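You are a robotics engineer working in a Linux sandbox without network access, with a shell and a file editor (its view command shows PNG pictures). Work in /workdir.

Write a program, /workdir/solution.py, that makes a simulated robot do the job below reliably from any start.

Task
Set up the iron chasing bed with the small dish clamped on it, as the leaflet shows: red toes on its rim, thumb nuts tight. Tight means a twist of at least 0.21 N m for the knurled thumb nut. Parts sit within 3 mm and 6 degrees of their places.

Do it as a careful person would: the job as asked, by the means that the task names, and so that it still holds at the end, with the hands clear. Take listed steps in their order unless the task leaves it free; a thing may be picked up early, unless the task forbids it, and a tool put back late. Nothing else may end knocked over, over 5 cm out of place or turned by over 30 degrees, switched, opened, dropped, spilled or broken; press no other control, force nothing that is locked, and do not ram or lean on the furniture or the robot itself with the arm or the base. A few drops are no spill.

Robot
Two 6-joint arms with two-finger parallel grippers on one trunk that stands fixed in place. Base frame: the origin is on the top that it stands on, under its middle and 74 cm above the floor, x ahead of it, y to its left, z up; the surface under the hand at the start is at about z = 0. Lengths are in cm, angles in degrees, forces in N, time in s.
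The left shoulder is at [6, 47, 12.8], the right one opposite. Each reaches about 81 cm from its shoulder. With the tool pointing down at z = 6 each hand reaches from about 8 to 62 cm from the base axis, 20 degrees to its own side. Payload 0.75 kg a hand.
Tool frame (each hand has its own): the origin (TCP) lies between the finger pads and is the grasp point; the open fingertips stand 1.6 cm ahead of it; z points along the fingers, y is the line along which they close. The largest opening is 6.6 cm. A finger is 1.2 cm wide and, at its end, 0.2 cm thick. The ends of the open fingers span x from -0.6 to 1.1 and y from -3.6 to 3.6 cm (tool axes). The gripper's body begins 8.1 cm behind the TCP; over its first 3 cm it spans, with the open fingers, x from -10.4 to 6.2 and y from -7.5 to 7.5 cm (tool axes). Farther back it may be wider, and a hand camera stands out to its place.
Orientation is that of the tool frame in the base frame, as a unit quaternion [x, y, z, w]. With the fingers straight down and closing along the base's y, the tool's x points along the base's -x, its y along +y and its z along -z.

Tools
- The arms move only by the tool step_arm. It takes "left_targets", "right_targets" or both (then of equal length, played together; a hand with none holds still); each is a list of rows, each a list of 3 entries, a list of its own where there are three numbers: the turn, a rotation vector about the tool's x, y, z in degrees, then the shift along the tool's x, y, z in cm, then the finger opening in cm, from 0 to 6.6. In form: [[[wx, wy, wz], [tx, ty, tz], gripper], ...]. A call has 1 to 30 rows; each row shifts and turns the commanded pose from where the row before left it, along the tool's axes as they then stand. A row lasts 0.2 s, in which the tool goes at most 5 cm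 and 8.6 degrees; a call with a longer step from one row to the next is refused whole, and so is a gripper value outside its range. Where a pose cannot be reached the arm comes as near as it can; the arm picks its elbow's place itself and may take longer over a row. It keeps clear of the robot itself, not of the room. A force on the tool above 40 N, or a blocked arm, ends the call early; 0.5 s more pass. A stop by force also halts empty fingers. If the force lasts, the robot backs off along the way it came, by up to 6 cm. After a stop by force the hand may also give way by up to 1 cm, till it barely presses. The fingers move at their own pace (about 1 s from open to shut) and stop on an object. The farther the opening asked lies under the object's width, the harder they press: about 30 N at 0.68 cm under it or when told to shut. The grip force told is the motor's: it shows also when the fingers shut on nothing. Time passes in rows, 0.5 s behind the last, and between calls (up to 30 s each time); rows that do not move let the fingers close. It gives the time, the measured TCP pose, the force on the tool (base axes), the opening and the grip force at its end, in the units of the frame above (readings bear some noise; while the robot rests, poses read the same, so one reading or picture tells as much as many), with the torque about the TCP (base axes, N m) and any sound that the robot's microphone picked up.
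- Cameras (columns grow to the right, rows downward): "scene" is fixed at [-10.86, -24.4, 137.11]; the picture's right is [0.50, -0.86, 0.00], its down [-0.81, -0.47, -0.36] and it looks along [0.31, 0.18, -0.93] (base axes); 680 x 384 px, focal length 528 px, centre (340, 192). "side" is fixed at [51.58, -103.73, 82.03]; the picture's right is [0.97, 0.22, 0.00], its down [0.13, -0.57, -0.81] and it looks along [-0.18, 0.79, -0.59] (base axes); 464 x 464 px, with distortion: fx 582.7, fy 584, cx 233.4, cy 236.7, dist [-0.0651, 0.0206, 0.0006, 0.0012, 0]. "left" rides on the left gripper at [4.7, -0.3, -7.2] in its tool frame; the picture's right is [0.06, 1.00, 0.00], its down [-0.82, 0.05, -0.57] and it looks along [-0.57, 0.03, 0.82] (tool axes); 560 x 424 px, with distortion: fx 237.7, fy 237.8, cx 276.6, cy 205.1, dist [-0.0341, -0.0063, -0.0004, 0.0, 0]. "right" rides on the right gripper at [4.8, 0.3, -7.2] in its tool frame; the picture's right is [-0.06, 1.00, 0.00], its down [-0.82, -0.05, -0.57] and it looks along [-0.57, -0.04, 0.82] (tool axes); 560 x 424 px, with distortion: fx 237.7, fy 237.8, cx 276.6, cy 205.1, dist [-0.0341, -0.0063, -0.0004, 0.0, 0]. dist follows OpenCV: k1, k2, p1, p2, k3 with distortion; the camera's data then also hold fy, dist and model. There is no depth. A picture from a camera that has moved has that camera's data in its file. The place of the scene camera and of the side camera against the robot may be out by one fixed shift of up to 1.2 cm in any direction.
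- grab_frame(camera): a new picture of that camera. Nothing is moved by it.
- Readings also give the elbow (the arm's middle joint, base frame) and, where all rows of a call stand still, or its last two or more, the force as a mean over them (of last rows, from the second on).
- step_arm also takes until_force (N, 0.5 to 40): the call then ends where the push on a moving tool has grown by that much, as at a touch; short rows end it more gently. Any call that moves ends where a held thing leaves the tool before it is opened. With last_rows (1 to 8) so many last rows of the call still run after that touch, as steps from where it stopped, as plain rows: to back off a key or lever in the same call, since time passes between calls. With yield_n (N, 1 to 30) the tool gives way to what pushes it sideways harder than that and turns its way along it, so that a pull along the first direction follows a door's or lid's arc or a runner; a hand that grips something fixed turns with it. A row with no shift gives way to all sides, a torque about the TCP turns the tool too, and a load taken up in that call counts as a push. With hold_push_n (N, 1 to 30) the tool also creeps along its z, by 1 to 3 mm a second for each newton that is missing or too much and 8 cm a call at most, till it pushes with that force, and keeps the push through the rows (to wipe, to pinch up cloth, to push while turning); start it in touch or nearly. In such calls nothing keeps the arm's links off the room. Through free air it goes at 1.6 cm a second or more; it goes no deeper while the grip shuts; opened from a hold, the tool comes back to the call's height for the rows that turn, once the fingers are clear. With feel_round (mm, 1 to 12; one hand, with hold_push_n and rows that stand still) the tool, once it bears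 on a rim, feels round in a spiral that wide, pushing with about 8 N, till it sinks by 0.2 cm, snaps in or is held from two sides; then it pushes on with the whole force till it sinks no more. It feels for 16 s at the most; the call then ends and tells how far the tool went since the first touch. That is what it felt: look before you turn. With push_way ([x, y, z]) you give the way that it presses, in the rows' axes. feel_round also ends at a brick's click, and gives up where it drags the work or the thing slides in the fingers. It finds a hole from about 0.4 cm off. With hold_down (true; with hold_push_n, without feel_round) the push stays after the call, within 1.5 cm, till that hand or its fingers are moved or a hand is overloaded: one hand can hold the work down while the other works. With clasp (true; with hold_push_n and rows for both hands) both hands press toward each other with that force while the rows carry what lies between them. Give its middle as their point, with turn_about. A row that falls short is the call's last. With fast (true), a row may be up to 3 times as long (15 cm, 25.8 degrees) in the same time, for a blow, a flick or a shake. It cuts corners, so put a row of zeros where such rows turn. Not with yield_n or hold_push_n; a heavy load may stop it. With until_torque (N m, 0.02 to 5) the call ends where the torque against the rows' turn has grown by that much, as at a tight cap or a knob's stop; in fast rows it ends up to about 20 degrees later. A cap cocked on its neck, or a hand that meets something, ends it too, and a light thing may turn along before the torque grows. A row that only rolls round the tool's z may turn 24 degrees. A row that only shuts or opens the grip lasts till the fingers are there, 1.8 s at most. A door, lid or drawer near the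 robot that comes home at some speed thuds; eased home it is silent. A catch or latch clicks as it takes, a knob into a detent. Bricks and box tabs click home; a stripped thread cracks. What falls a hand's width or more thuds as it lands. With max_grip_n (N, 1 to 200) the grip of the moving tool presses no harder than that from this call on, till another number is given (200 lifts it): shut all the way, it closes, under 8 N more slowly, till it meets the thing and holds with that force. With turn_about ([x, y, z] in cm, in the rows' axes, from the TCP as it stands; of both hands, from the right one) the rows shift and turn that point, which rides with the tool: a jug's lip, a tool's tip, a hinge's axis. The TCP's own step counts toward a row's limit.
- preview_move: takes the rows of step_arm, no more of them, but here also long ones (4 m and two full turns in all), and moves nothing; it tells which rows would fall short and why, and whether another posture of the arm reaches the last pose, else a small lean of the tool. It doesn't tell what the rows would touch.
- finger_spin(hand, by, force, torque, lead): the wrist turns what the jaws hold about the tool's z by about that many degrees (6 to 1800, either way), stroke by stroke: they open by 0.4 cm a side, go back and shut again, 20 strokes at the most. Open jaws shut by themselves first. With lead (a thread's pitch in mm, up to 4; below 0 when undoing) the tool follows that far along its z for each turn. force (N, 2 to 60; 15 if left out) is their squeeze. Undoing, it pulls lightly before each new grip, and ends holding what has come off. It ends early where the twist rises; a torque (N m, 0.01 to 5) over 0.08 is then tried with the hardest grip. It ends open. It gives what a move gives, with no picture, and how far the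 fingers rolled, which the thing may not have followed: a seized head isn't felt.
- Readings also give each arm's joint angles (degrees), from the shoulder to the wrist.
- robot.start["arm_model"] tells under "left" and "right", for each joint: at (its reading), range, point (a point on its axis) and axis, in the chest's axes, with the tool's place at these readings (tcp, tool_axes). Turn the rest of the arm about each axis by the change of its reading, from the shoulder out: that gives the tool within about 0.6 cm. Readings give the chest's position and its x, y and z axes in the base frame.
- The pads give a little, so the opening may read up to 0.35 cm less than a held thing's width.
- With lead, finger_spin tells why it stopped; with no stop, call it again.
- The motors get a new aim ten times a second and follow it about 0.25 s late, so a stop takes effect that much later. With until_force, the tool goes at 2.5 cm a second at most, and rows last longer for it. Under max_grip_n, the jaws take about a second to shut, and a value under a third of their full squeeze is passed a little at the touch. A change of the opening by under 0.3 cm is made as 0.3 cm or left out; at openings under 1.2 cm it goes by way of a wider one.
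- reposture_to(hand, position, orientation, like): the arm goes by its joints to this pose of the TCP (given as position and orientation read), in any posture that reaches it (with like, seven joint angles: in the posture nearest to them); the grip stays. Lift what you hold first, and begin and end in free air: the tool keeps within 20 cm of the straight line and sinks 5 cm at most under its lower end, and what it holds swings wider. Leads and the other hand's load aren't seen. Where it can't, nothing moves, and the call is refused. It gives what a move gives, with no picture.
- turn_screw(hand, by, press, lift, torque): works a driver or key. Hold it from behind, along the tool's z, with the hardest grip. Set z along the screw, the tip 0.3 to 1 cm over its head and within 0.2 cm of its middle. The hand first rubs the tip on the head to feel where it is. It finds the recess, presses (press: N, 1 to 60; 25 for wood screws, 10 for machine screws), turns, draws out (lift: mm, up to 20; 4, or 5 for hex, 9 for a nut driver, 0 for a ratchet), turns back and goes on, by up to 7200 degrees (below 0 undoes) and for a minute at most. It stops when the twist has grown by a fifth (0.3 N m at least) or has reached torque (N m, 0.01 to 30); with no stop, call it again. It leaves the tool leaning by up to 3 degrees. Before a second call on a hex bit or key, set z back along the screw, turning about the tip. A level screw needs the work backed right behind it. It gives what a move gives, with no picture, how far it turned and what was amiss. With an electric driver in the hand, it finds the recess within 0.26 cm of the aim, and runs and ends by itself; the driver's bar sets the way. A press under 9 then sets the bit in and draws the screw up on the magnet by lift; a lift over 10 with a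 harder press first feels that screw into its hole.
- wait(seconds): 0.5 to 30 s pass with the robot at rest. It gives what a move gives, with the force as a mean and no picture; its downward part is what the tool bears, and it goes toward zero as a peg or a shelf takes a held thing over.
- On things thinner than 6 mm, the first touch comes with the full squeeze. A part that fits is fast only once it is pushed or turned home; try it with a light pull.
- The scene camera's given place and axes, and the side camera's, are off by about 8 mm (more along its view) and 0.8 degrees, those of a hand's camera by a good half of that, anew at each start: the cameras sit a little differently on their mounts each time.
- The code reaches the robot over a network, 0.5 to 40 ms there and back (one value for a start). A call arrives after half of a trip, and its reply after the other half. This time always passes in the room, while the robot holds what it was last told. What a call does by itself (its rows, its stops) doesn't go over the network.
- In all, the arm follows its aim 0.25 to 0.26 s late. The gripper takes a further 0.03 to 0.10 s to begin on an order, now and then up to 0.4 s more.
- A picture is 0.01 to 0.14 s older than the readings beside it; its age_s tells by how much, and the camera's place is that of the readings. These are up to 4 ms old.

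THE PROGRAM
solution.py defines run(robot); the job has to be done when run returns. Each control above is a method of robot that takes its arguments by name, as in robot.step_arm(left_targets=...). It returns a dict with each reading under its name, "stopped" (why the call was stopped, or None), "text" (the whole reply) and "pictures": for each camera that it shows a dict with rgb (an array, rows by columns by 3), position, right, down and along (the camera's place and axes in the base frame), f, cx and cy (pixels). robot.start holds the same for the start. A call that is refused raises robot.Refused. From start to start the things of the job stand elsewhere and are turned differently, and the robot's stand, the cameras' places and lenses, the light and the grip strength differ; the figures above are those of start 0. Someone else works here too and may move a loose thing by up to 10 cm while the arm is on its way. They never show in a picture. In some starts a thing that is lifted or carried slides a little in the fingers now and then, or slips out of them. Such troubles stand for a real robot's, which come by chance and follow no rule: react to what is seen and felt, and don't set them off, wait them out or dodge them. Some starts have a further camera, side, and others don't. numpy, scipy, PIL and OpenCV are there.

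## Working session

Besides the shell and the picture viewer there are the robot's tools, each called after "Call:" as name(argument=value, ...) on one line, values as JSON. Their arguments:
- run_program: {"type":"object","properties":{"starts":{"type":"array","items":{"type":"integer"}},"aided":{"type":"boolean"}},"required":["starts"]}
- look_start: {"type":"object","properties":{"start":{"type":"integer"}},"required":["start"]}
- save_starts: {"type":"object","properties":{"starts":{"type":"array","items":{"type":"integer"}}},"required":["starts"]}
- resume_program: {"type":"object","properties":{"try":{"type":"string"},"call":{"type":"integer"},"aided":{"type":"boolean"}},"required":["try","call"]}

Start 0 reads:
clock: 0.0
left_position: [33.32, 11.4, 22.62]
left_orientation: [0.003, 1.0, 0.007, -0.005]
left_force: [0.6, 0.4, 0.2]
left_moment: [0.03, 0.02, 0.02]
left_opening: 6.61
left_finger_force: 0.1
left_joint angles: [52.5, 19.1, 0.0, 64.4, 0.1, 97.5, 52.1]
left_elbow: [15.41, 34.8, 39.2]
right_position: [31.4, -16.12, 25.86]
right_orientation: [-0.004, 1.0, -0.004, -0.004]
right_force: [0.0, -0.3, -0.2]
right_moment: [0.02, 0.01, 0.0]
right_opening: 6.61
right_finger_force: 0.1
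right_joint angles: [50.5, 8.9, 0.0, 72.8, 0.1, 99.0, 50.2]
right_elbow: [12.7, -38.91, 41.51]
chest position: [0.01, 0.02, 12.81]
chest axes: [[1.0, 0.0004, 0.0], [-0.0004, 1.0, 0.0], [0.0, 0.0, 1.0]]
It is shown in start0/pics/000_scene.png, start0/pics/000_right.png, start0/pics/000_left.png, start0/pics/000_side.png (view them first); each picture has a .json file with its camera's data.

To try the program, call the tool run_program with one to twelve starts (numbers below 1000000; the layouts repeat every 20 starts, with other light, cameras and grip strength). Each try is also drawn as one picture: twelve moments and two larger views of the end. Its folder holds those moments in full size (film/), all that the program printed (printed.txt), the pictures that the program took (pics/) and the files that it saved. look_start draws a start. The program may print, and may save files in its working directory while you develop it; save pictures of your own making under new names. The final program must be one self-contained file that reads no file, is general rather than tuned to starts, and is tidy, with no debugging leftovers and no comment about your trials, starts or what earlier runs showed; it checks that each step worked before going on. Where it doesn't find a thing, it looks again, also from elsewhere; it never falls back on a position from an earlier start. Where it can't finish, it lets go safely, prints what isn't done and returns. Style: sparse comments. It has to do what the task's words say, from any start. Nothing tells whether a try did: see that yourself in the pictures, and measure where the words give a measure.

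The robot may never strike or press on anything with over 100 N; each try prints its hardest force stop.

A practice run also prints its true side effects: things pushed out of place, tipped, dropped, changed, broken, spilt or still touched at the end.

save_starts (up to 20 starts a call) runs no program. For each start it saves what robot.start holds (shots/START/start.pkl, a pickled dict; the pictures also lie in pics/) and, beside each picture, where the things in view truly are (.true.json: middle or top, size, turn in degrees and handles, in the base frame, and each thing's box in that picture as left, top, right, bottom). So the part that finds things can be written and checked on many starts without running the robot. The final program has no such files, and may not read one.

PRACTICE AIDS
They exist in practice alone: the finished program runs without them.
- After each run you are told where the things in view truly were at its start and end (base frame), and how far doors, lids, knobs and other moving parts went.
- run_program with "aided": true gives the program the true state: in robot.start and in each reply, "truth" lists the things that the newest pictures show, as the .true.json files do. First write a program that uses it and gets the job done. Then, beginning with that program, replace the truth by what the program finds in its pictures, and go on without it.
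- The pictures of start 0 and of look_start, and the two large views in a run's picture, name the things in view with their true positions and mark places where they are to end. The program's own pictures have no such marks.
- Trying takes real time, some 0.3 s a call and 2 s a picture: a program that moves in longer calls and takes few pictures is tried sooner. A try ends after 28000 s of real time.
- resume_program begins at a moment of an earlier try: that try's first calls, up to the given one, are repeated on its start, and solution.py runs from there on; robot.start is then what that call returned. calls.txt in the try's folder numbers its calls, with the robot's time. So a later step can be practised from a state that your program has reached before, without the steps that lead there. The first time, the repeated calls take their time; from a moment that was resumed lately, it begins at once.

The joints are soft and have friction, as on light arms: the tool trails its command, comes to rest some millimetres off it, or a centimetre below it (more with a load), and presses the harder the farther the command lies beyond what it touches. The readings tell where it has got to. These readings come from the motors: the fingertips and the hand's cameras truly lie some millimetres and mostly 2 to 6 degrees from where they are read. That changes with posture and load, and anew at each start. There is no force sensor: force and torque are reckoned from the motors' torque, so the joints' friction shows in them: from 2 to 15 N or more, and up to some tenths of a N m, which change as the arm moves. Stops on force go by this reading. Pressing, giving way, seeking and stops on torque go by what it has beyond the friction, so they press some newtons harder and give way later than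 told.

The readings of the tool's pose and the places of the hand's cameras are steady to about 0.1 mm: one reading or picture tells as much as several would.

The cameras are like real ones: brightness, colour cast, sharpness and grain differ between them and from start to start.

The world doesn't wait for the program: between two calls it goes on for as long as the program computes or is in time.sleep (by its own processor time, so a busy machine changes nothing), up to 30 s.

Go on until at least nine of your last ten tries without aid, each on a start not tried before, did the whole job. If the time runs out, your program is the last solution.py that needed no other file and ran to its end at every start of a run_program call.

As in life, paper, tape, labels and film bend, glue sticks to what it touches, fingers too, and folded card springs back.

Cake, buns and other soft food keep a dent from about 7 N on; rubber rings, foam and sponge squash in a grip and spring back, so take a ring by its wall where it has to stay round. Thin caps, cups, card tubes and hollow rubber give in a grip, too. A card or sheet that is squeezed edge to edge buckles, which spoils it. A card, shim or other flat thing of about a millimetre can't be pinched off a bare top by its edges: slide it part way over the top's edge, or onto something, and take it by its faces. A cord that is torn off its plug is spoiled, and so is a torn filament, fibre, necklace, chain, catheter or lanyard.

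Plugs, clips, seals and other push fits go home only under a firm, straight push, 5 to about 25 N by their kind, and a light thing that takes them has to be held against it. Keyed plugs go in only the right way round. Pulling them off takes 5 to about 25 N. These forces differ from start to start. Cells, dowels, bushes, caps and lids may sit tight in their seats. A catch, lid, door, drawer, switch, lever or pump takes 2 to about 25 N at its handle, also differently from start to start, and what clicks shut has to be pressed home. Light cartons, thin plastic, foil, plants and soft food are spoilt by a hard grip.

```bash
cd /workdir; ls -laR . | head -50; cat start0/pics/*.json; nproc; free -g; python3 -c "import cv2, scipy, numpy; print(cv2.__version__, scipy.__version__, numpy.__version__)"
```

```text
.:
total 16
drwxr-xr-x  4 agent agent 4096 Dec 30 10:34 .
drwxr-xr-x 22 root  root  4096 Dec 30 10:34 ..
drwxr-xr-x  2 agent agent 4096 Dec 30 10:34 pics
drwxr-xr-x  3 agent agent 4096 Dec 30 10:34 start0

./pics:
total 8
drwxr-xr-x 2 agent agent 4096 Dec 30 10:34 .
drwxr-xr-x 4 agent agent 4096 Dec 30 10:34 ..

./start0:
total 12
drwxr-xr-x 3 agent agent 4096 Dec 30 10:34 .
drwxr-xr-x 4 agent agent 4096 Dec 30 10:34 ..
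drwxr-xr-x 2 agent agent 4096 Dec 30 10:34 pics

./start0/pics:
total 1396
drwxr-xr-x 2 agent agent   4096 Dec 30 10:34 .
drwxr-xr-x 3 agent agent   4096 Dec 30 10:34 ..
-rw-r--r-- 1 agent agent    272 Jan  1  1970 000_left.json
-rw-r--r-- 1 agent agent 327192 Jan  1  1970 000_left.png
-rw-r--r-- 1 agent agent    274 Jan  1  1970 000_right.json
-rw-r--r-- 1 agent agent 375021 Jan  1  1970 000_right.png
-rw-r--r-- 1 agent agent    196 Jan  1  1970 000_scene.json
-rw-r--r-- 1 agent agent 404151 Jan  1  1970 000_scene.png
-rw-r--r-- 1 agent agent    273 Jan  1  1970 000_side.json
-rw-r--r-- 1 agent agent 291038 Jan  1  1970 000_side.png
{"position": [28.61, 10.96, 29.84], "right": [-0.0542, 0.9984, 0.0145], "down": [0.8231, 0.0364, 0.5667], "along": [0.5653, 0.0426, -0.8238], "f": 237.7, "cx": 276.6, "cy": 205.1, "fy": 237.8, "dist": [-0.0341, -0.0063, -0.0004, 0.0, 0], "model": "radial", "age_s": 0.047}{"position": [26.68, -15.85, 33.04], "right": [0.0535, 0.9985, -0.0086], "down": [0.8219, -0.0391, 0.5683], "along": [0.567, -0.0374, -0.8229], "f": 237.7, "cx": 276.6, "cy": 205.1, "fy": 237.8, "dist": [-0.0341, -0.0063, -0.0004, 0.0, 0], "model": "radial", "age_s": 0.049}{"position": [-10.86, -24.4, 137.11], "right": [0.5035, -0.864, 0.0], "down": [-0.8058, -0.4697, -0.3606], "along": [0.3115, 0.1816, -0.9327], "f": 527.5, "cx": 340.0, "cy": 192.0, "age_s": 0.086}{"position": [51.58, -103.73, 82.03], "right": [0.9746, 0.2239, 0.0], "down": [0.1312, -0.5711, -0.8103], "along": [-0.1814, 0.7898, -0.586], "f": 582.7, "cx": 233.4, "cy": 236.7, "fy": 584.0, "dist": [-0.0651, 0.0206, 0.0006, 0.0012, 0], "model": "radial", "age_s": 0.085}2
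               total        used        free      shared  buff/cache   available
Mem:               3           0           3           0           0           3
Swap:              0           0           0
4.12.0 1.16.1 2.3.5
```

View /workdir/start0/pics/000_scene.png

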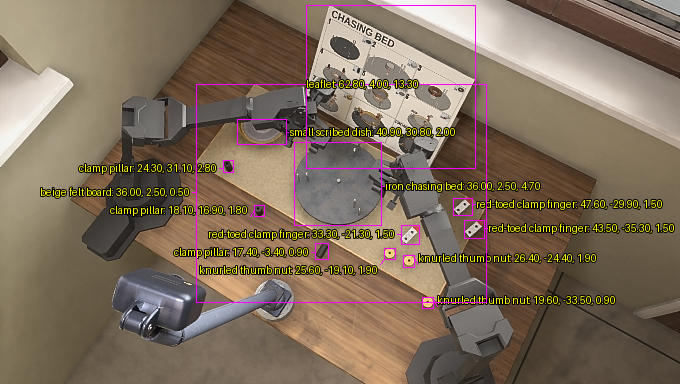

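View /workdir/start0/pics/000_right.png

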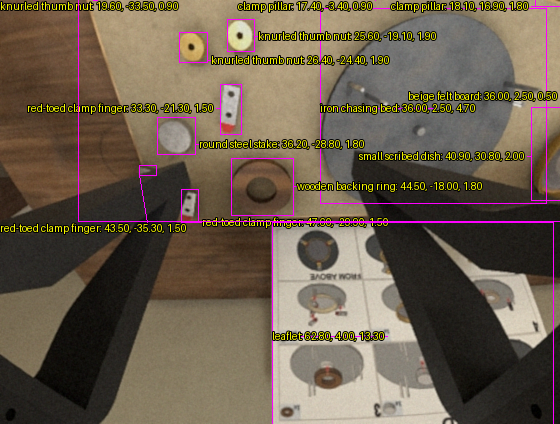

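View /workdir/start0/pics/000_left.png

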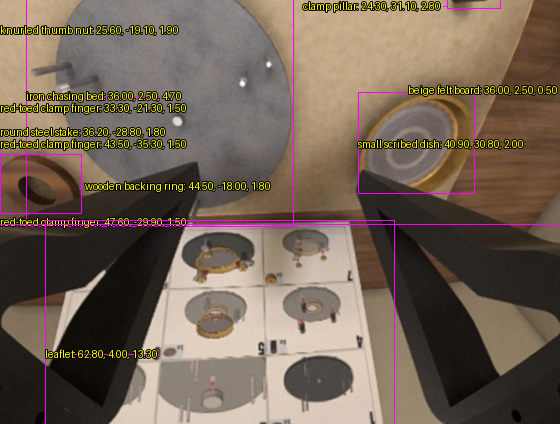

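View /workdir/start0/pics/000_side.png

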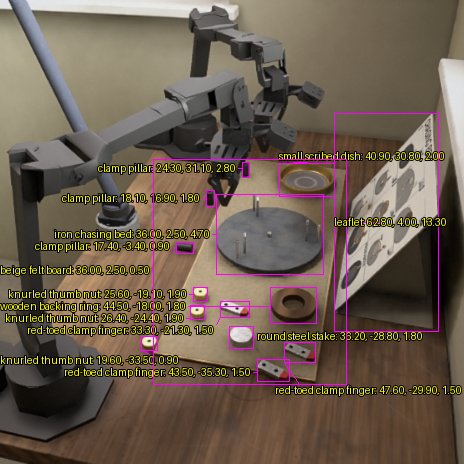

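Call:
save_starts(starts=[0,1,2,3,4,5,6,7,8,9,10,11,12,13,14,15,16,17,18,19])

```text
shots/0: start.pkl, pics/000_scene.true.json, pics/000_right.true.json, pics/000_left.true.json, pics/000_side.true.json
shots/1: start.pkl, pics/000_scene.true.json, pics/000_right.true.json, pics/000_left.true.json, pics/000_side.true.json
shots/2: start.pkl, pics/000_scene.true.json, pics/000_right.true.json, pics/000_left.true.json, pics/000_side.true.json
shots/3: start.pkl, pics/000_scene.true.json, pics/000_right.true.json, pics/000_left.true.json, pics/000_side.true.json
shots/4: start.pkl, pics/000_scene.true.json, pics/000_right.true.json, pics/000_left.true.json, pics/000_side.true.json
shots/5: start.pkl, pics/000_scene.true.json, pics/000_right.true.json, pics/000_left.true.json, pics/000_side.true.json
shots/6: start.pkl, pics/000_scene.true.json, pics/000_right.true.json, pics/000_left.true.json, pics/000_side.true.json
shots/7: start.pkl, pics/000_scene.true.json, pics/000_right.true.json, pics/000_left.true.json, pics/000_side.true.json
shots/8: start.pkl, pics/000_scene.true.json, pics/000_right.true.json, pics/000_left.true.json, pics/000_side.true.json
shots/9: start.pkl, pics/000_scene.true.json, pics/000_right.true.json, pics/000_left.true.json, pics/000_side.true.json
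shots/10: start.pkl, pics/000_scene.true.json, pics/000_right.true.json, pics/000_left.true.json, pics/000_side.true.json
shots/11: start.pkl, pics/000_scene.true.json, pics/000_right.true.json, pics/000_left.true.json, pics/000_side.true.json
shots/12: start.pkl, pics/000_scene.true.json, pics/000_right.true.json, pics/000_left.true.json, pics/000_side.true.json
shots/13: start.pkl, pics/000_scene.true.json, pics/000_right.true.json, pics/000_left.true.json, pics/000_side.true.json
shots/14: start.pkl, pics/000_scene.true.json, pics/000_right.true.json, pics/000_left.true.json, pics/000_side.true.json
shots/15: start.pkl, pics/000_scene.true.json, pics/000_right.true.json, pics/000_left.true.json, pics/000_side.true.json
shots/16: start.pkl, pics/000_scene.true.json, pics/000_right.true.json, pics/000_left.true.json, pics/000_side.true.json
shots/17: start.pkl, pics/000_scene.true.json, pics/000_right.true.json, pics/000_left.true.json, pics/000_side.true.json
shots/18: start.pkl, pics/000_scene.true.json, pics/000_right.true.json, pics/000_left.true.json, pics/000_side.true.json
shots/19: start.pkl, pics/000_scene.true.json, pics/000_right.true.json, pics/000_left.true.json, pics/000_side.true.json
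```

```bash
cd /workdir; ls shots/0 shots/0/pics; cat shots/0/pics/000_scene.true.json; echo; python3 -c "
import pickle,numpy as np
d=pickle.load(open('shots/0/start.pkl','rb'))
for k,v in d.items():
    if k=='pictures':
        for c,p in v.items(): print(c,{a:(b if a!='rgb' else b.shape) for a,b in p.items()})
    else: print(k,':',v)
"
```

```text
shots/0:
pics
start.pkl

shots/0/pics:
000_left.json
000_left.png
000_left.true.json
000_right.json
000_right.png
000_right.true.json
000_scene.json
000_scene.png
000_scene.true.json
000_side.json
000_side.png
000_side.true.json
{"time_s": 0.0, "things": [{"name": "iron chasing bed", "centre": [36.0, 2.5, 4.7], "size": [24.4, 24.4, 7.5], "yaw": -90.0, "tilt": 0, "foot_top_z": [1.0, 8.5], "box": [294, 142, 381, 225]}, {"name": "round steel stake", "centre": [36.2, -28.8, 1.8], "size": [4.4, 4.4, 1.6], "yaw": -45.0, "tilt": 0, "foot_top_z": [1.0, 2.6]}, {"name": "wooden backing ring", "centre": [44.5, -18.0, 1.8], "size": [9.0, 8.8, 1.6], "yaw": -90.0, "tilt": 0, "foot_top_z": [1.0, 2.6]}, {"name": "small scribed dish", "centre": [40.9, 30.8, 2.0], "size": [14.6, 14.6, 2.0], "yaw": -119.0, "tilt": 0, "foot_top_z": [1.0, 3.0], "box": [237, 119, 286, 144]}, {"name": "clamp pillar", "centre": [18.1, 16.9, 1.8], "size": [2.0, 2.0, 3.6], "yaw": -146.0, "tilt": 0, "foot_top_z": [0.0, 3.7], "box": [254, 205, 264, 216]}, {"name": "red-toed clamp finger", "centre": [47.6, -29.9, 1.5], "size": [5.7, 2.0, 0.9], "yaw": 161.0, "tilt": 0, "foot_top_z": [1.0, 1.9], "box": [453, 198, 472, 215]}, {"name": "clamp pillar", "centre": [17.4, -3.4, 0.9], "size": [2.0, 2.0, 3.6], "yaw": 91.0, "tilt": 90, "foot_top_z": [-0.4, 2.2], "box": [315, 243, 328, 259]}, {"name": "red-toed clamp finger", "centre": [43.5, -35.3, 1.5], "size": [5.7, 2.0, 0.9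], "yaw": 160.0, "tilt": 0, "foot_top_z": [1.0, 1.9], "box": [464, 220, 484, 238]}, {"name": "clamp pillar", "centre": [24.3, 31.1, 2.8], "size": [2.0, 2.0, 3.6], "yaw": 25.0, "tilt": 0, "foot_top_z": [1.0, 4.7], "box": [223, 160, 233, 172]}, {"name": "red-toed clamp finger", "centre": [33.3, -21.3, 1.5], "size": [5.7, 2.0, 0.9], "yaw": 165.0, "tilt": 0, "foot_top_z": [1.0, 1.9], "box": [401, 225, 419, 244]}, {"name": "knurled thumb nut", "centre": [25.6, -19.1, 1.9], "size": [2.8, 2.8, 1.7], "yaw": 165.0, "tilt": 0, "foot_top_z": [1.0, 2.7], "box": [384, 248, 395, 259]}, {"name": "knurled thumb nut", "centre": [19.6, -33.5, 0.9], "size": [2.8, 2.8, 1.7], "yaw": 129.0, "tilt": 0, "foot_top_z": [0.0, 1.7], "box": [422, 297, 433, 308]}, {"name": "knurled thumb nut", "centre": [26.4, -24.4, 1.9], "size": [2.8, 2.8, 1.7], "yaw": 82.0, "tilt": 0, "foot_top_z": [1.0, 2.7], "box": [403, 255, 414, 267]}, {"name": "beige felt board", "centre": [36.0, 2.5, 0.5], "size": [76.0, 30.0, 1.0], "yaw": -90.0, "tilt": 0, "foot_top_z": [0.0, 1.0], "box": [196, 84, 486, 302]}, {"name": "leaflet", "centre": [62.8, 4.0, 13.3], "size": [42.0, 19.3, 26.5], "yaw": -91.0, "tilt": 0, "foot_top_z": [0.0, 26.5], "box": [306, 5, 475, 168]}]}
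stopped : None
text : clock: 0.0
left_position: [33.32, 11.4, 22.62]
left_orientation: [0.003, 1.0, 0.007, -0.005]
left_force: [0.6, 0.4, 0.2]
left_moment: [0.03, 0.02, 0.02]
left_opening: 6.61
left_finger_force: 0.1
left_joint angles: [52.5, 19.1, 0.0, 64.4, 0.1, 97.5, 52.1]
left_elbow: [15.41, 34.8, 39.2]
right_position: [31.4, -16.12, 25.86]
right_orientation: [-0.004, 1.0, -0.004, -0.004]
right_force: [0.0, -0.3, -0.2]
right_moment: [0.02, 0.01, 0.0]
right_opening: 6.61
right_finger_force: 0.1
right_joint angles: [50.5, 8.9, 0.0, 72.8, 0.1, 99.0, 50.2]
right_elbow: [12.7, -38.91, 41.51]
chest position: [0.01, 0.02, 12.81]
chest axes: [[1.0, 0.0004, 0.0], [-0.0004, 1.0, 0.0], [0.0, 0.0, 1.0]]
clock : 0.0
left_position : [33.32, 11.4, 22.62]
left_orientation : [0.003, 1.0, 0.007, -0.005]
left_force : [0.6, 0.4, 0.2]
left_moment : [0.03, 0.02, 0.02]
left_opening : 6.61
left_finger_force : 0.1
left_joint angles : [52.5, 19.1, 0.0, 64.4, 0.1, 97.5, 52.1]
left_elbow : [15.41, 34.8, 39.2]
right_position : [31.4, -16.12, 25.86]
right_orientation : [-0.004, 1.0, -0.004, -0.004]
right_force : [0.0, -0.3, -0.2]
right_moment : [0.02, 0.01, 0.0]
right_opening : 6.61
right_finger_force : 0.1
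right_joint angles : [50.5, 8.9, 0.0, 72.8, 0.1, 99.0, 50.2]
right_elbow : [12.7, -38.91, 41.51]
chest position : [0.01, 0.02, 12.81]
chest axes : [[1.0, 0.0004, 0.0], [-0.0004, 1.0, 0.0], [0.0, 0.0, 1.0]]
scene {'position': array([-10.86, -24.4 , 137.11]), 'right': array([ 0.5035, -0.864 ,  0.    ]), 'down': array([-0.8058, -0.4697, -0.3606]), 'along': array([ 0.3115,  0.1816, -0.9327]), 'f': 527.5, 'cx': 340.0, 'cy': 192.0, 'age_s': 0.086, 'rgb': (384, 680, 3)}
right {'position': array([ 26.68, -15.85,  33.04]), 'right': array([ 0.0535,  0.9985, -0.0086]), 'down': array([ 0.8219, -0.0391,  0.5683]), 'along': array([ 0.567 , -0.0374, -0.8229]), 'f': 237.7, 'cx': 276.6, 'cy': 205.1, 'fy': 237.8, 'dist': array([-0.0341, -0.0063, -0.0004,  0.    ,  0.    ]), 'model': 'radial', 'age_s': 0.049, 'rgb': (424, 560, 3)}
left {'position': array([28.61, 10.96, 29.84]), 'right': array([-0.0542,  0.9984,  0.0145]), 'down': array([0.8231, 0.0364, 0.5667]), 'along': array([ 0.5653,  0.0426, -0.8238]), 'f': 237.7, 'cx': 276.6, 'cy': 205.1, 'fy': 237.8, 'dist': array([-0.0341, -0.0063, -0.0004,  0.    ,  0.    ]), 'model': 'radial', 'age_s': 0.047, 'rgb': (424, 560, 3)}
side {'position': array([  51.58, -103.73,   82.03]), 'right': array([0.9746, 0.2239, 0.    ]), 'down': array([ 0.1312, -0.5711, -0.8103]), 'along': array([-0.1814,  0.7898, -0.586 ]), 'f': 582.7, 'cx': 233.4, 'cy': 236.7, 'fy': 584.0, 'dist': array([-0.0651,  0.0206,  0.0006,  0.0012,  0.    ]), 'model': 'radial', 'age_s': 0.085, 'rgb': (464, 464, 3)}
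arm_model : {'left': {'at': [52.5, 19.1, 0.0, 64.4, 0.06, 97.53, 52.11], 'range': [[-175.0, 175.0], [-104.0, 70.0], [0.0, 0.0], [2.0, 178.0], [-175.0, 175.0], [-105.0, 126.0], [-175.0, 175.0]], 'point': [[6.0, 47.0, -4.8], [6.0, 47.0, 0.0], [6.0, 47.0, 0.0], [15.4, 34.75, 26.4], [27.5, 18.98, 28.67], [33.55, 11.1, 29.8], [33.42, 11.24, 19.33]], 'axis': [[0.0, 0.0, -1.0], [0.7934, 0.6087, 0.0], [0.0, 0.0, 0.0], [0.7934, 0.6087, 0.0], [-0.6048, 0.7883, -0.1132], [0.7935, 0.6086, -0.0011], [0.0118, -0.0135, 0.9998]], 'slides': [False, False, False, False, False, False, False], 'tcp': [33.32, 11.37, 9.83], 'tool_axes': [[-0.9999, 0.0061, 0.011], [0.0062, 0.9999, 0.0134], [-0.011, 0.0135, -0.9998]]}, 'right': {'at': [50.53, 8.91, 0.0, 72.84, 0.1, 99.0, 50.17], 'range': [[-175.0, 175.0], [-104.0, 70.0], [0.0, 0.0], [2.0, 178.0], [-175.0, 175.0], [-105.0, 126.0], [-175.0, 175.0]], 'point': [[6.0, -47.0, -4.8], [6.0, -47.0, 0.0], [6.0, -47.0, 0.0], [12.69, -38.87, 28.72], [25.27, -23.59, 31.59], [31.57, -15.95, 33.02], [31.47, -16.05, 22.55]], 'axis': [[0.0, 0.0, 1.0], [-0.772, 0.6357, 0.0], [0.0, 0.0, 0.0], [-0.772, 0.6357, 0.0], [0.6291, 0.764, 0.1435], [-0.7721, 0.6355, 0.0017], [-0.0096, -0.009, -0.9999]], 'slides': [False, False, False, False, False, False, False], 'tcp': [31.38, -16.13, 13.05], 'tool_axes': [[-0.9999, -0.0058, 0.0089], [-0.0058, 0.9999, -0.009], [-0.0088, -0.009, -0.9999]]}}
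```

```bash
cd /workdir; python3 -c "
from PIL import Image
import glob
ims=[Image.open(f'shots/{i}/pics/000_scene.png') for i in range(20)]
print([i.size for i in ims])
for k in range(0,20,6):
    W=Image.new('RGB',(680*2,384*3))
    for j,im in enumerate(ims[k:k+6]):
        W.paste(im,((j%2)*680,(j//2)*384))
    W.save(f'/tmp/m{k}.png')
"
python3 - <<'E'
import json,glob,os
for i in range(20):
    th={}
    seen=set()
    print('---',i, sorted(os.path.basename(p)[4:-10] for p in glob.glob(f'/workdir/shots/{i}/pics/*.true.json')))
    d=json.load(open(f'/workdir/shots/{i}/pics/000_scene.true.json'))
    for t in d['things']:
        print('  ',t['name'][:22].ljust(22),t['centre'],t['size'],t['yaw'],t['tilt'],t['foot_top_z'], '' if 'box' in t else 'HID')
    if i>=3: break
E
```

```text
[(680, 384), (680, 384), (680, 384), (680, 384), (680, 384), (680, 384), (680, 384), (680, 384), (680, 384), (680, 384), (680, 384), (680, 384), (680, 384), (680, 384), (680, 384), (680, 384), (680, 384), (680, 384), (680, 384), (680, 384)]
--- 0 ['left', 'right', 'scene', 'side']
   iron chasing bed       [36.0, 2.5, 4.7] [24.4, 24.4, 7.5] -90.0 0 [1.0, 8.5] 
   round steel stake      [36.2, -28.8, 1.8] [4.4, 4.4, 1.6] -45.0 0 [1.0, 2.6] HID
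   wooden backing ring    [44.5, -18.0, 1.8] [9.0, 8.8, 1.6] -90.0 0 [1.0, 2.6] HID
   small scribed dish     [40.9, 30.8, 2.0] [14.6, 14.6, 2.0] -119.0 0 [1.0, 3.0] 
   clamp pillar           [18.1, 16.9, 1.8] [2.0, 2.0, 3.6] -146.0 0 [0.0, 3.7] 
   red-toed clamp finger  [47.6, -29.9, 1.5] [5.7, 2.0, 0.9] 161.0 0 [1.0, 1.9] 
   clamp pillar           [17.4, -3.4, 0.9] [2.0, 2.0, 3.6] 91.0 90 [-0.4, 2.2] 
   red-toed clamp finger  [43.5, -35.3, 1.5] [5.7, 2.0, 0.9] 160.0 0 [1.0, 1.9] 
   clamp pillar           [24.3, 31.1, 2.8] [2.0, 2.0, 3.6] 25.0 0 [1.0, 4.7] 
   red-toed clamp finger  [33.3, -21.3, 1.5] [5.7, 2.0, 0.9] 165.0 0 [1.0, 1.9] 
   knurled thumb nut      [25.6, -19.1, 1.9] [2.8, 2.8, 1.7] 165.0 0 [1.0, 2.7] 
   knurled thumb nut      [19.6, -33.5, 0.9] [2.8, 2.8, 1.7] 129.0 0 [0.0, 1.7] 
   knurled thumb nut      [26.4, -24.4, 1.9] [2.8, 2.8, 1.7] 82.0 0 [1.0, 2.7] 
   beige felt board       [36.0, 2.5, 0.5] [76.0, 30.0, 1.0] -90.0 0 [0.0, 1.0] 
   leaflet                [62.8, 4.0, 13.3] [42.0, 19.3, 26.5] -91.0 0 [0.0, 26.5] 
--- 1 ['left', 'right', 'scene', 'side']
   iron chasing bed       [31.0, 2.5, 4.7] [24.4, 24.4, 7.5] -90.0 0 [1.0, 8.5] 
   round steel stake      [27.3, -34.1, 1.8] [4.4, 4.4, 1.6] -51.0 0 [1.0, 2.6] 
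   wooden backing ring    [42.6, -18.4, 1.8] [9.0, 8.8, 1.6] 83.0 0 [1.0, 2.6] 
   small scribed dish     [41.2, 33.4, 2.0] [14.6, 14.6, 2.0] 83.0 0 [1.0, 3.0] 
   clamp pillar           [10.9, 17.3, 1.8] [2.0, 2.0, 3.6] -95.0 0 [0.0, 3.7] 
   red-toed clamp finger  [28.5, -15.5, 1.5] [5.7, 2.0, 0.9] -180.0 0 [1.0, 1.9] 
   clamp pillar           [25.6, 29.7, 2.8] [2.0, 2.0, 3.6] -80.0 0 [1.0, 4.7] 
   red-toed clamp finger  [30.8, -23.1, 1.5] [5.7, 2.0, 0.9] 58.0 0 [1.0, 1.9] 
   clamp pillar           [13.9, 30.6, 1.8] [2.0, 2.0, 3.6] 78.0 0 [0.0, 3.7] 
   red-toed clamp finger  [38.1, -34.5, 1.5] [5.7, 2.0, 0.9] 115.0 0 [1.0, 1.9] 
   knurled thumb nut      [12.0, -32.3, 0.9] [2.8, 2.8, 1.7] 59.0 0 [0.0, 1.7] 
   knurled thumb nut      [13.7, -5.9, 0.9] [2.8, 2.8, 1.7] -29.0 0 [0.0, 1.7] 
   knurled thumb nut      [13.4, -17.7, 0.9] [2.8, 2.8, 1.7] 40.0 0 [0.0, 1.7] 
   beige felt board       [31.0, 2.5, 0.5] [76.0, 30.0, 1.0] -90.0 0 [0.0, 1.0] 
   leaflet                [58.5, 2.5, 13.3] [42.0, 19.3, 26.5] -90.0 0 [0.0, 26.5] 
--- 2 ['left', 'right', 'scene', 'side']
   iron chasing bed       [31.0, 2.5, 4.7] [24.4, 24.4, 7.5] -90.0 0 [1.0, 8.5] 
   round steel stake      [42.6, -36.5, 1.5] [4.4, 4.4, 1.6] 67.0 22 [-0.3, 3.2] 
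   wooden backing ring    [39.5, -18.0, 1.8] [9.0, 8.8, 1.6] -90.0 0 [1.0, 2.6] 
   small scribed dish     [27.3, 32.2, 2.0] [14.6, 14.6, 2.0] -100.0 0 [1.0, 3.0] 
   clamp pillar           [14.4, 11.7, 1.8] [2.0, 2.0, 3.6] 155.0 0 [0.0, 3.7] 
   red-toed clamp finger  [27.4, -20.0, 1.5] [5.7, 2.0, 0.9] 163.0 0 [1.0, 1.9] 
   clamp pillar           [12.5, -1.6, 0.9] [2.0, 2.0, 3.6] 94.0 90 [-0.4, 2.2] 
   red-toed clamp finger  [46.9, -29.4, 0.9] [5.7, 2.0, 0.9] -90.0 34 [0.0, 1.9] 
   clamp pillar           [14.6, 25.9, 1.8] [2.0, 2.0, 3.6] 95.0 0 [0.0, 3.7] 
   red-toed clamp finger  [32.5, -29.0, 1.5] [5.7, 2.0, 0.9] 88.0 0 [1.0, 1.9] 
   knurled thumb nut      [19.7, -22.6, 1.9] [2.8, 2.8, 1.7] 105.0 0 [1.0, 2.7] 
   knurled thumb nut      [18.1, -36.9, 1.3] [2.8, 2.8, 1.7] 179.0 90 [-0.5, 3.1] 
   knurled thumb nut      [12.8, -15.5, 0.9] [2.8, 2.8, 1.7] 62.0 0 [0.0, 1.7] 
   beige felt board       [31.0, 2.5, 0.5] [76.0, 30.0, 1.0] -90.0 0 [0.0, 1.0] 
   leaflet                [57.9, 4.0, 13.3] [42.0, 19.3, 26.5] -90.0 0 [0.0, 26.5] 
--- 3 ['left', 'right', 'scene', 'side']
   iron chasing bed       [36.4, 7.5, 4.7] [24.4, 24.4, 7.5] -90.0 0 [1.0, 8.5] 
   round steel stake      [45.1, -22.5, 1.8] [4.4, 4.4, 1.6] 135.0 0 [1.0, 2.6] 
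   wooden backing ring    [44.9, -13.0, 1.8] [9.0, 8.8, 1.6] -90.0 0 [1.0, 2.6] 
   small scribed dish     [39.5, 41.2, 2.0] [14.6, 14.6, 2.0] 175.0 0 [1.0, 3.0] 
   clamp pillar           [18.5, 26.7, 0.9] [2.0, 2.0, 3.6] -90.0 90 [-0.4, 2.2] 
   red-toed clamp finger  [34.4, -17.3, 1.5] [5.7, 2.0, 0.9] -132.0 0 [1.0, 1.9] 
   clamp pillar           [19.2, 14.4, 0.9] [2.0, 2.0, 3.6] 85.0 90 [-0.4, 2.2] 
   red-toed clamp finger  [39.6, -29.7, 1.5] [5.7, 2.0, 0.9] -137.0 0 [1.0, 1.9] HID
   clamp pillar           [30.6, 30.0, 2.8] [2.0, 2.0, 3.6] 104.0 0 [1.0, 4.7] 
   red-toed clamp finger  [33.8, -23.5, 1.5] [5.7, 2.0, 0.9] 180.0 0 [1.0, 1.9] 
   knurled thumb nut      [16.6, -8.9, 0.9] [2.8, 2.8, 1.7] 21.0 0 [0.0, 1.7] 
   knurled thumb nut      [18.9, -28.6, 0.9] [2.8, 2.8, 1.7] -170.0 0 [0.0, 1.7] 
   knurled thumb nut      [26.6, -29.7, 1.9] [2.8, 2.8, 1.7] 88.0 0 [1.0, 2.7] 
   beige felt board       [36.4, 7.5, 0.5] [76.0, 30.0, 1.0] -90.0 0 [0.0, 1.0] 
   leaflet                [64.3, 7.1, 13.3] [42.0, 19.3, 26.5] -90.0 0 [0.0, 26.5] 
```

View /tmp/m0.png

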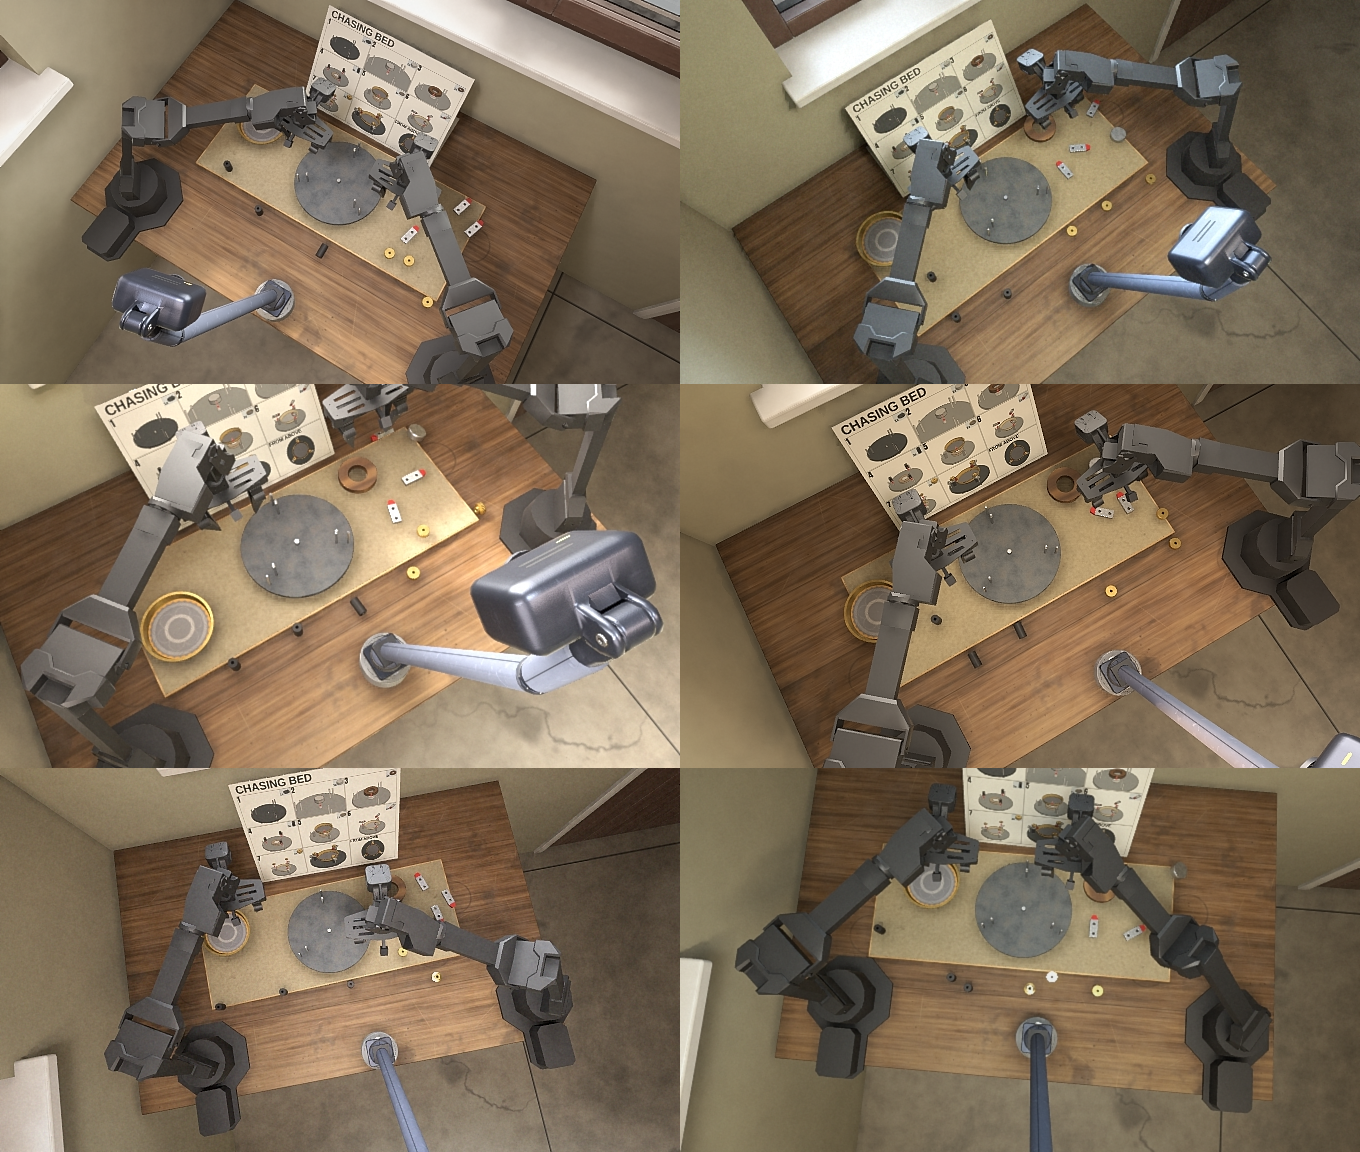

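```bash
cd /workdir; python3 - <<'E'
import json,glob,os,pickle
ab={'iron chasing bed':'BED','round steel stake':'stake','wooden backing ring':'ring','small scribed dish':'dish','clamp pillar':'P','red-toed clamp finger':'F','knurled thumb nut':'N','beige felt board':'board','leaflet':'leaf'}
for i in range(20):
    d=json.load(open(f'/workdir/shots/{i}/pics/000_scene.true.json'))
    s=pickle.load(open(f'shots/{i}/start.pkl','rb'))
    print(i, list(s['pictures']), 'L',s['left_position'],'R',s['right_position'],'sh',s['arm_model']['left']['point'][1],s['chest position'])
    T=sorted(d['things'],key=lambda t:ab.get(t['name'],t['name']))
    print('    ','; '.join(f"{ab.get(t['name'],t['name'])} {t['centre'][0]:.0f},{t['centre'][1]:.0f},{t['centre'][2]:.1f}"+(f" y{t['yaw']:.0f}" if ab.get(t['name']) in('BED','F','board') or t['tilt'] else '')+(f" TILT{t['tilt']}" if t['tilt'] else '') for t in T))
E
```

```text
0 ['scene', 'right', 'left', 'side'] L [33.32, 11.4, 22.62] R [31.4, -16.12, 25.86] sh [6.0, 47.0, 0.0] [0.01, 0.02, 12.81]
     BED 36,2,4.7 y-90; F 48,-30,1.5 y161; F 44,-35,1.5 y160; F 33,-21,1.5 y165; N 26,-19,1.9; N 20,-34,0.9; N 26,-24,1.9; P 18,17,1.8; P 17,-3,0.9 y91 TILT90; P 24,31,2.8; board 36,2,0.5 y-90; dish 41,31,2.0; leaf 63,4,13.3; ring 44,-18,1.8; stake 36,-29,1.8
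1 ['scene', 'right', 'left', 'side'] L [31.36, 16.12, 26.68] R [32.47, -13.82, 26.31] sh [6.0, 47.0, 0.0] [0.02, 0.02, 12.79]
     BED 31,2,4.7 y-90; F 28,-16,1.5 y-180; F 31,-23,1.5 y58; F 38,-34,1.5 y115; N 12,-32,0.9; N 14,-6,0.9; N 13,-18,0.9; P 11,17,1.8; P 26,30,2.8; P 14,31,1.8; board 31,2,0.5 y-90; dish 41,33,2.0; leaf 58,2,13.3; ring 43,-18,1.8; stake 27,-34,1.8
2 ['scene', 'right', 'left', 'side'] L [32.6, 13.54, 22.72] R [31.98, -14.86, 27.98] sh [6.0, 47.0, 0.0] [0.0, -0.02, 12.79]
     BED 31,2,4.7 y-90; F 27,-20,1.5 y163; F 47,-29,0.9 y-90 TILT34; F 32,-29,1.5 y88; N 20,-23,1.9; N 18,-37,1.3 y179 TILT90; N 13,-16,0.9; P 14,12,1.8; P 12,-2,0.9 y94 TILT90; P 15,26,1.8; board 31,2,0.5 y-90; dish 27,32,2.0; leaf 58,4,13.3; ring 40,-18,1.8; stake 43,-36,1.5 y67 TILT22
3 ['scene', 'right', 'left', 'side'] L [35.41, 22.11, 22.74] R [32.53, -13.62, 22.67] sh [6.0, 47.0, 0.0] [-0.01, 0.0, 12.79]
     BED 36,8,4.7 y-90; F 34,-17,1.5 y-132; F 40,-30,1.5 y-137; F 34,-24,1.5 y180; N 17,-9,0.9; N 19,-29,0.9; N 27,-30,1.9; P 18,27,0.9 y-90 TILT90; P 19,14,0.9 y85 TILT90; P 31,30,2.8; board 36,8,0.5 y-90; dish 40,41,2.0; leaf 64,7,13.3; ring 45,-13,1.8; stake 45,-22,1.8
4 ['scene', 'right', 'left', 'side'] L [40.4, 27.27, 22.74] R [28.56, -4.25, 26.61] sh [6.0, 47.0, 0.0] [-0.0, 0.0, 12.8]
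     BED 36,8,4.7 y-88; F 35,-25,1.5 y11; F 46,-22,1.5 y-162; F 39,-29,1.5 y17; N 27,-31,1.9; N 26,-12,1.9; N 17,-21,0.9 y-108 TILT180; P 20,4,1.8; P 20,42,2.8; P 21,24,2.8; board 36,8,0.5 y-88; dish 42,38,2.0; leaf 65,4,13.3; ring 45,-13,1.8; stake 35,-9,1.8
5 ['scene', 'right', 'left', 'side'] L [34.85, 22.98, 22.69] R [35.14, -3.32, 22.54] sh [6.0, 47.0, 0.0] [-0.0, -0.01, 12.81]
     BED 32,6,4.7 y-90; F 29,-12,1.5 y180; F 31,-31,1.5 y-62; F 28,-23,1.5 y123; N 13,-14,0.9; N 15,-3,1.0 y-26 TILT13; N 12,2,0.9 y168 TILT180; P 13,22,1.8; P 11,18,1.8; P 23,41,2.8; board 32,6,0.5 y-90; dish 37,30,2.0; leaf 58,1,13.3; ring 40,-14,1.8; stake 45,-33,1.5 y43 TILT22
6 ['scene', 'right', 'left', 'side'] L [39.24, 41.55, 27.37] R [28.91, -0.81, 22.57] sh [6.0, 47.0, 0.0] [0.0, 0.01, 12.8]
     BED 36,10,4.7 y-91; F 35,-14,1.5 y-53; F 37,-26,1.5 y-165; F 42,-19,1.5 y167; N 20,4,1.0 y68 TILT12; N 25,-27,1.9; N 27,-21,1.9; P 30,46,2.8; P 22,45,2.8; P 26,44,2.8; board 36,10,0.5 y-91; dish 43,45,2.0; leaf 64,5,13.3; ring 44,-11,1.8; stake 49,-21,1.8
7 ['scene', 'right', 'left', 'side'] L [31.14, 16.59, 22.7] R [32.27, -14.12, 22.72] sh [6.0, 47.0, 0.0] [0.0, 0.01, 12.81]
     BED 31,2,4.7 y-90; F 28,-21,1.5 y-167; F 42,-36,1.3 y-103 TILT16; F 32,-30,1.5 y123; N 14,-9,0.9; N 15,-1,1.0 y110 TILT14; N 24,-30,1.9; P 19,26,2.8; P 19,37,2.8; P 13,24,1.8; board 31,2,0.5 y-90; dish 32,32,2.0; leaf 59,1,13.3; ring 40,-18,1.8; stake 44,-27,1.8
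8 ['scene', 'right', 'left', 'side'] L [38.81, 32.69, 26.99] R [34.05, -9.28, 22.6] sh [6.0, 47.0, 0.0] [0.01, -0.01, 12.79]
     BED 31,4,4.7 y-89; F 35,-34,1.5 y-145; F 28,-25,1.5 y-51; F 32,-14,1.5 y-73; N 17,-35,1.0 y-5 TILT13; N 22,-15,1.9; N 24,-32,1.9; P 25,25,2.8; P 23,40,2.8; P 12,15,1.8; board 31,4,0.5 y-89; dish 36,39,2.0; leaf 59,2,13.3; ring 40,-16,1.8; stake 45,-29,1.8
9 ['scene', 'right', 'left', 'side'] L [33.87, 9.68, 22.75] R [32.59, -13.45, 26.33] sh [6.0, 47.0, 0.0] [-0.0, -0.0, 12.8]
     BED 32,10,4.7 y-98; F 28,-16,1.5 y180; F 27,-20,1.5 y-14; F 36,-33,1.5 y17; N 10,-17,0.9; N 20,-31,1.9; N 14,-35,0.9; P 15,16,1.8; P 12,10,1.8; P 18,39,2.8; board 31,2,0.5 y-90; dish 41,33,2.0; leaf 59,0,13.3; ring 40,-18,1.8; stake 47,-28,1.4 y107 TILT21
10 ['scene', 'right', 'left', 'side'] L [30.34, 18.11, 26.34] R [34.13, -9.1, 22.6] sh [6.0, 47.0, 0.0] [-0.02, -0.01, 12.8]
     BED 31,2,4.7 y-90; F 37,-36,1.3 y-155 TILT25; F 37,-29,1.5 y151; F 47,-26,1.1 y-136 TILT16; N 17,-20,1.9; N 14,-30,0.9; N 14,-6,0.9; P 13,13,1.8; P 13,19,1.8; P 16,33,2.8; board 31,2,0.5 y-90; dish 33,31,2.0; leaf 59,4,13.3; ring 40,-18,1.8; stake 29,-13,1.8
11 ['scene', 'right', 'left', 'side'] L [43.62, 39.75, 22.72] R [35.1, -4.12, 22.55] sh [6.0, 47.0, 0.0] [0.01, -0.01, 12.8]
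     BED 37,12,4.7 y-89; F 34,-6,1.5 y-179; F 41,-19,1.5 y152; F 38,-26,1.5 y-14; N 16,-23,0.9; N 22,-12,1.9; N 21,4,1.0 y-60 TILT15; P 25,32,2.8; P 19,26,0.9 y91 TILT90; P 19,14,1.8; board 37,12,0.5 y-89; dish 41,43,2.0; leaf 64,8,13.3; ring 46,-9,1.8; stake 51,-25,1.8
12 ['scene', 'right', 'left', 'side'] L [28.62, 20.81, 28.49] R [34.37, -8.01, 22.64] sh [6.0, 47.0, 0.0] [0.0, 0.01, 12.81]
     BED 35,12,4.7 y-90; F 47,-20,1.5 y168; F 35,-24,1.5 y39; F 46,-26,1.2 y-130 TILT17; N 22,-6,1.9; N 28,-30,0.9 y69 TILT180; N 16,-21,0.9; P 16,18,1.8; P 24,28,2.8; P 24,45,2.8; board 35,12,0.5 y-90; dish 38,37,2.0; leaf 65,2,13.3; ring 46,-9,1.8; stake 36,-12,1.8
13 ['scene', 'right', 'left', 'side'] L [33.06, 25.53, 22.89] R [39.57, -47.06, 22.34] sh [6.0, 47.0, 0.0] [0.01, -0.0, 12.8]
     BED 29,12,4.7 y86; F 29,-13,1.5 y-45; F 30,-29,1.1 y140 TILT19; F 38,-28,1.3 y55 TILT19; N 18,-26,1.9; N 11,-8,0.9; N 13,-18,0.9; P 19,33,2.8; P 24,38,2.8; P 18,44,2.8; board 31,10,0.5 y-92; dish 36,39,2.0; leaf 59,8,13.3; ring 39,-10,1.8; stake 36,-19,1.8
14 ['scene', 'right', 'left', 'side'] L [31.47, 15.95, 22.7] R [32.88, -12.78, 22.68] sh [6.0, 47.0, 0.0] [0.02, -0.01, 12.79]
     BED 32,2,4.7 y-89; F 29,-16,1.5 y-179; F 45,-36,1.5 y21; F 29,-29,1.5 y-179; N 16,-15,1.0 y118 TILT12; N 14,-2,0.9; N 21,-23,1.9; P 12,18,1.8; P 18,32,2.8; P 12,22,1.8; board 32,2,0.5 y-89; dish 33,32,2.0; leaf 59,-2,13.3; ring 40,-18,1.8; stake 30,-34,1.8
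15 ['scene', 'right', 'left', 'side'] L [35.38, 22.2, 22.77] R [34.01, -9.29, 22.65] sh [6.0, 47.0, 0.0] [0.0, -0.01, 12.8]
     BED 32,3,4.7 y-89; F 30,-19,1.5 y169; F 47,-27,1.5 y155; F 39,-31,1.5 y80; N 17,-28,1.9; N 13,-11,0.9; N 16,-17,1.0 y-28 TILT15; P 26,36,2.8; P 20,32,2.8; P 13,0,1.8; board 32,3,0.5 y-89; dish 36,26,2.0; leaf 59,1,13.3; ring 40,-17,1.8; stake 46,-34,1.8
16 ['scene', 'right', 'left', 'side'] L [36.41, 20.35, 22.74] R [33.6, -10.69, 24.79] sh [6.0, 47.0, 0.0] [0.0, 0.01, 12.81]
     BED 36,8,4.7 y-90; F 37,-11,1.5 y-86; F 40,-32,0.5 y-1; F 36,-26,1.5 y-88; N 26,-21,1.9; N 19,5,1.3 y73 TILT90; N 24,-27,1.9; P 25,33,2.8; P 29,37,2.8; P 20,13,1.8; board 36,8,0.5 y-90; dish 42,38,2.0; leaf 64,6,13.3; ring 44,-13,1.8; stake 51,-22,1.8
17 ['scene', 'right', 'left', 'side'] L [35.86, 21.42, 22.81] R [34.53, -7.31, 22.69] sh [6.0, 47.0, 0.0] [-0.0, -0.02, 12.81]
     BED 38,8,4.7 y5; F 33,-11,1.5 y-5; F 37,-23,1.5 y32; F 36,-30,1.5 y115; N 20,2,1.0 y-170 TILT16; N 18,-9,0.9; N 17,-16,0.9; P 27,42,2.8; P 22,30,2.8; P 22,44,2.8; board 36,8,0.5 y-90; dish 42,36,2.0; leaf 64,8,13.3; ring 44,-13,1.8; stake 48,-31,1.5 y-23 TILT25
18 ['scene', 'right', 'left', 'side'] L [31.73, 15.52, 27.87] R [32.82, -12.9, 22.78] sh [6.0, 47.0, 0.0] [0.01, -0.02, 12.79]
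     BED 35,8,4.7 y-168; F 33,-22,1.5 y-137; F 34,-30,1.5 y-179; F 49,-31,1.3 y114 TILT19; N 17,-3,0.9; N 20,-16,1.0 y-137 TILT11; N 17,-28,0.9; P 16,21,1.8; P 22,34,2.8; P 19,27,1.8; board 36,7,0.5 y-90; dish 40,34,2.0; leaf 65,5,13.3; ring 45,-13,1.8; stake 41,-24,1.8
19 ['scene', 'right', 'left', 'side'] L [33.2, 25.33, 27.46] R [28.81, -1.4, 22.6] sh [6.0, 47.0, 0.0] [0.01, 0.01, 12.79]
     BED 31,2,4.7 y-90; F 28,-36,1.4 y116 TILT20; F 30,-28,1.5 y-104; F 27,-15,1.5 y-169; N 17,-33,1.9; N 14,-28,0.9; N 15,-11,1.0 y92 TILT12; P 13,-4,1.8; P 17,28,2.8; P 26,36,2.8; board 31,2,0.5 y-90; dish 38,35,2.0; leaf 58,-2,13.3; ring 40,-18,1.8; stake 35,-35,1.8
```

```bash
mkdir -p /workdir/dev && cd /workdir && cat > dev/lib0.py <<'E'
import numpy as np, cv2, pickle
from scipy.spatial.transform import Rotation as Rot
DOWN = np.array([[-1.,0,0],[0,1,0],[0,0,-1]])
def Rz(d): return Rot.from_euler('z',d,degrees=True).as_matrix()
def Ry(d): return Rot.from_euler('y',d,degrees=True).as_matrix()
def Rx(d): return Rot.from_euler('x',d,degrees=True).as_matrix()
class B:
    def __init__(s,robot):
        s.r=robot; s.last=robot.start; s.cmd={}; s.g={}
        for h in('left','right'):
            s.cmd[h]=s.pose(h); s.g[h]=min(6.6,s.last[h+'_opening'])
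    def pose(s,h):
        return np.array(s.last[h+'_position'],float),Rot.from_quat(s.last[h+'_orientation']).as_matrix()
    def rows(s,h,p,R,g=None,step=4.,turn=8.,n=None,frm=None):
        p0,R0=frm or s.cmd[h]; g=s.g[h] if g is None else g
        rv=Rot.from_matrix(R0.T@R).as_rotvec(degrees=True); d=np.asarray(p,float)-p0
        n=n or int(max(1,np.ceil(np.linalg.norm(d)/step),np.ceil(np.linalg.norm(rv)/turn)))
        out=[];Rc=R0
        for i in range(n):
            out.append([list(map(float,rv/n)),list(map(float,Rc.T@d/n)),float(g)])
            Rc=Rc@Rot.from_rotvec(rv/n,degrees=True).as_matrix()
        return out
    def go(s,h,p,R,g=None,step=4.,turn=8.,n=None,**kw):
        rows=s.rows(h,p,R,g,step,turn,n)
        for i in range(0,len(rows),30):
            s.last=s.r.step_arm(**{h+'_targets':rows[i:i+30]},**kw)
        s.cmd[h]=(np.asarray(p,float),R)
        if g is not None: s.g[h]=g
        q,Q=s.pose(h)
        print(h,'go',np.round(p,2),'got',q,'rot err',np.round(Rot.from_matrix(Q@R.T).as_rotvec(degrees=True),2),'F',s.last[h+'_force'],'open',s.last[h+'_opening'],s.last['stopped'],list(s.last.get('pictures',{})))
        return s.last
    def pic(s,c):
        return s.r.grab_frame(camera=c)
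E
cat dev/lib0.py > solution.py; cat >> solution.py <<'E'
def run(robot):
    b=B(robot)
    R=Ry(-28)@DOWN
    n=np.array([0.89,0,-0.45]); up=np.array([0.45,0,0.89])
    base=np.array([53.2,4,0])
    r=b.go('right',[31,-30,26],DOWN)
    print(r['text'])
    first=True
    for h,ys in(('left',[13,0]),('right',[-13])):
        for y in ys:
            for v in (21,13,6):
                tgt=base+up*v+np.array([0,y,0])
                cam=tgt-n*13
                p=cam-R@np.array([4.7,0,-7.2])
                p[2]=max(p[2],13.5)
                b.go(h,p,R)
                r=b.pic(h)
                if first: print(r['text'],r.keys()); first=False
        if h=='left':
            b.go(h,[33,4,24],DOWN); 
            p=np.array([40,4,24.]); b.go(h,p,R); b.pic(h)
            b.go(h,[31,30,26],DOWN)
    b.go('right',[31,-30,26],DOWN)
    b.pic('scene');b.pic('side')
E
```

```text
(no output)
```

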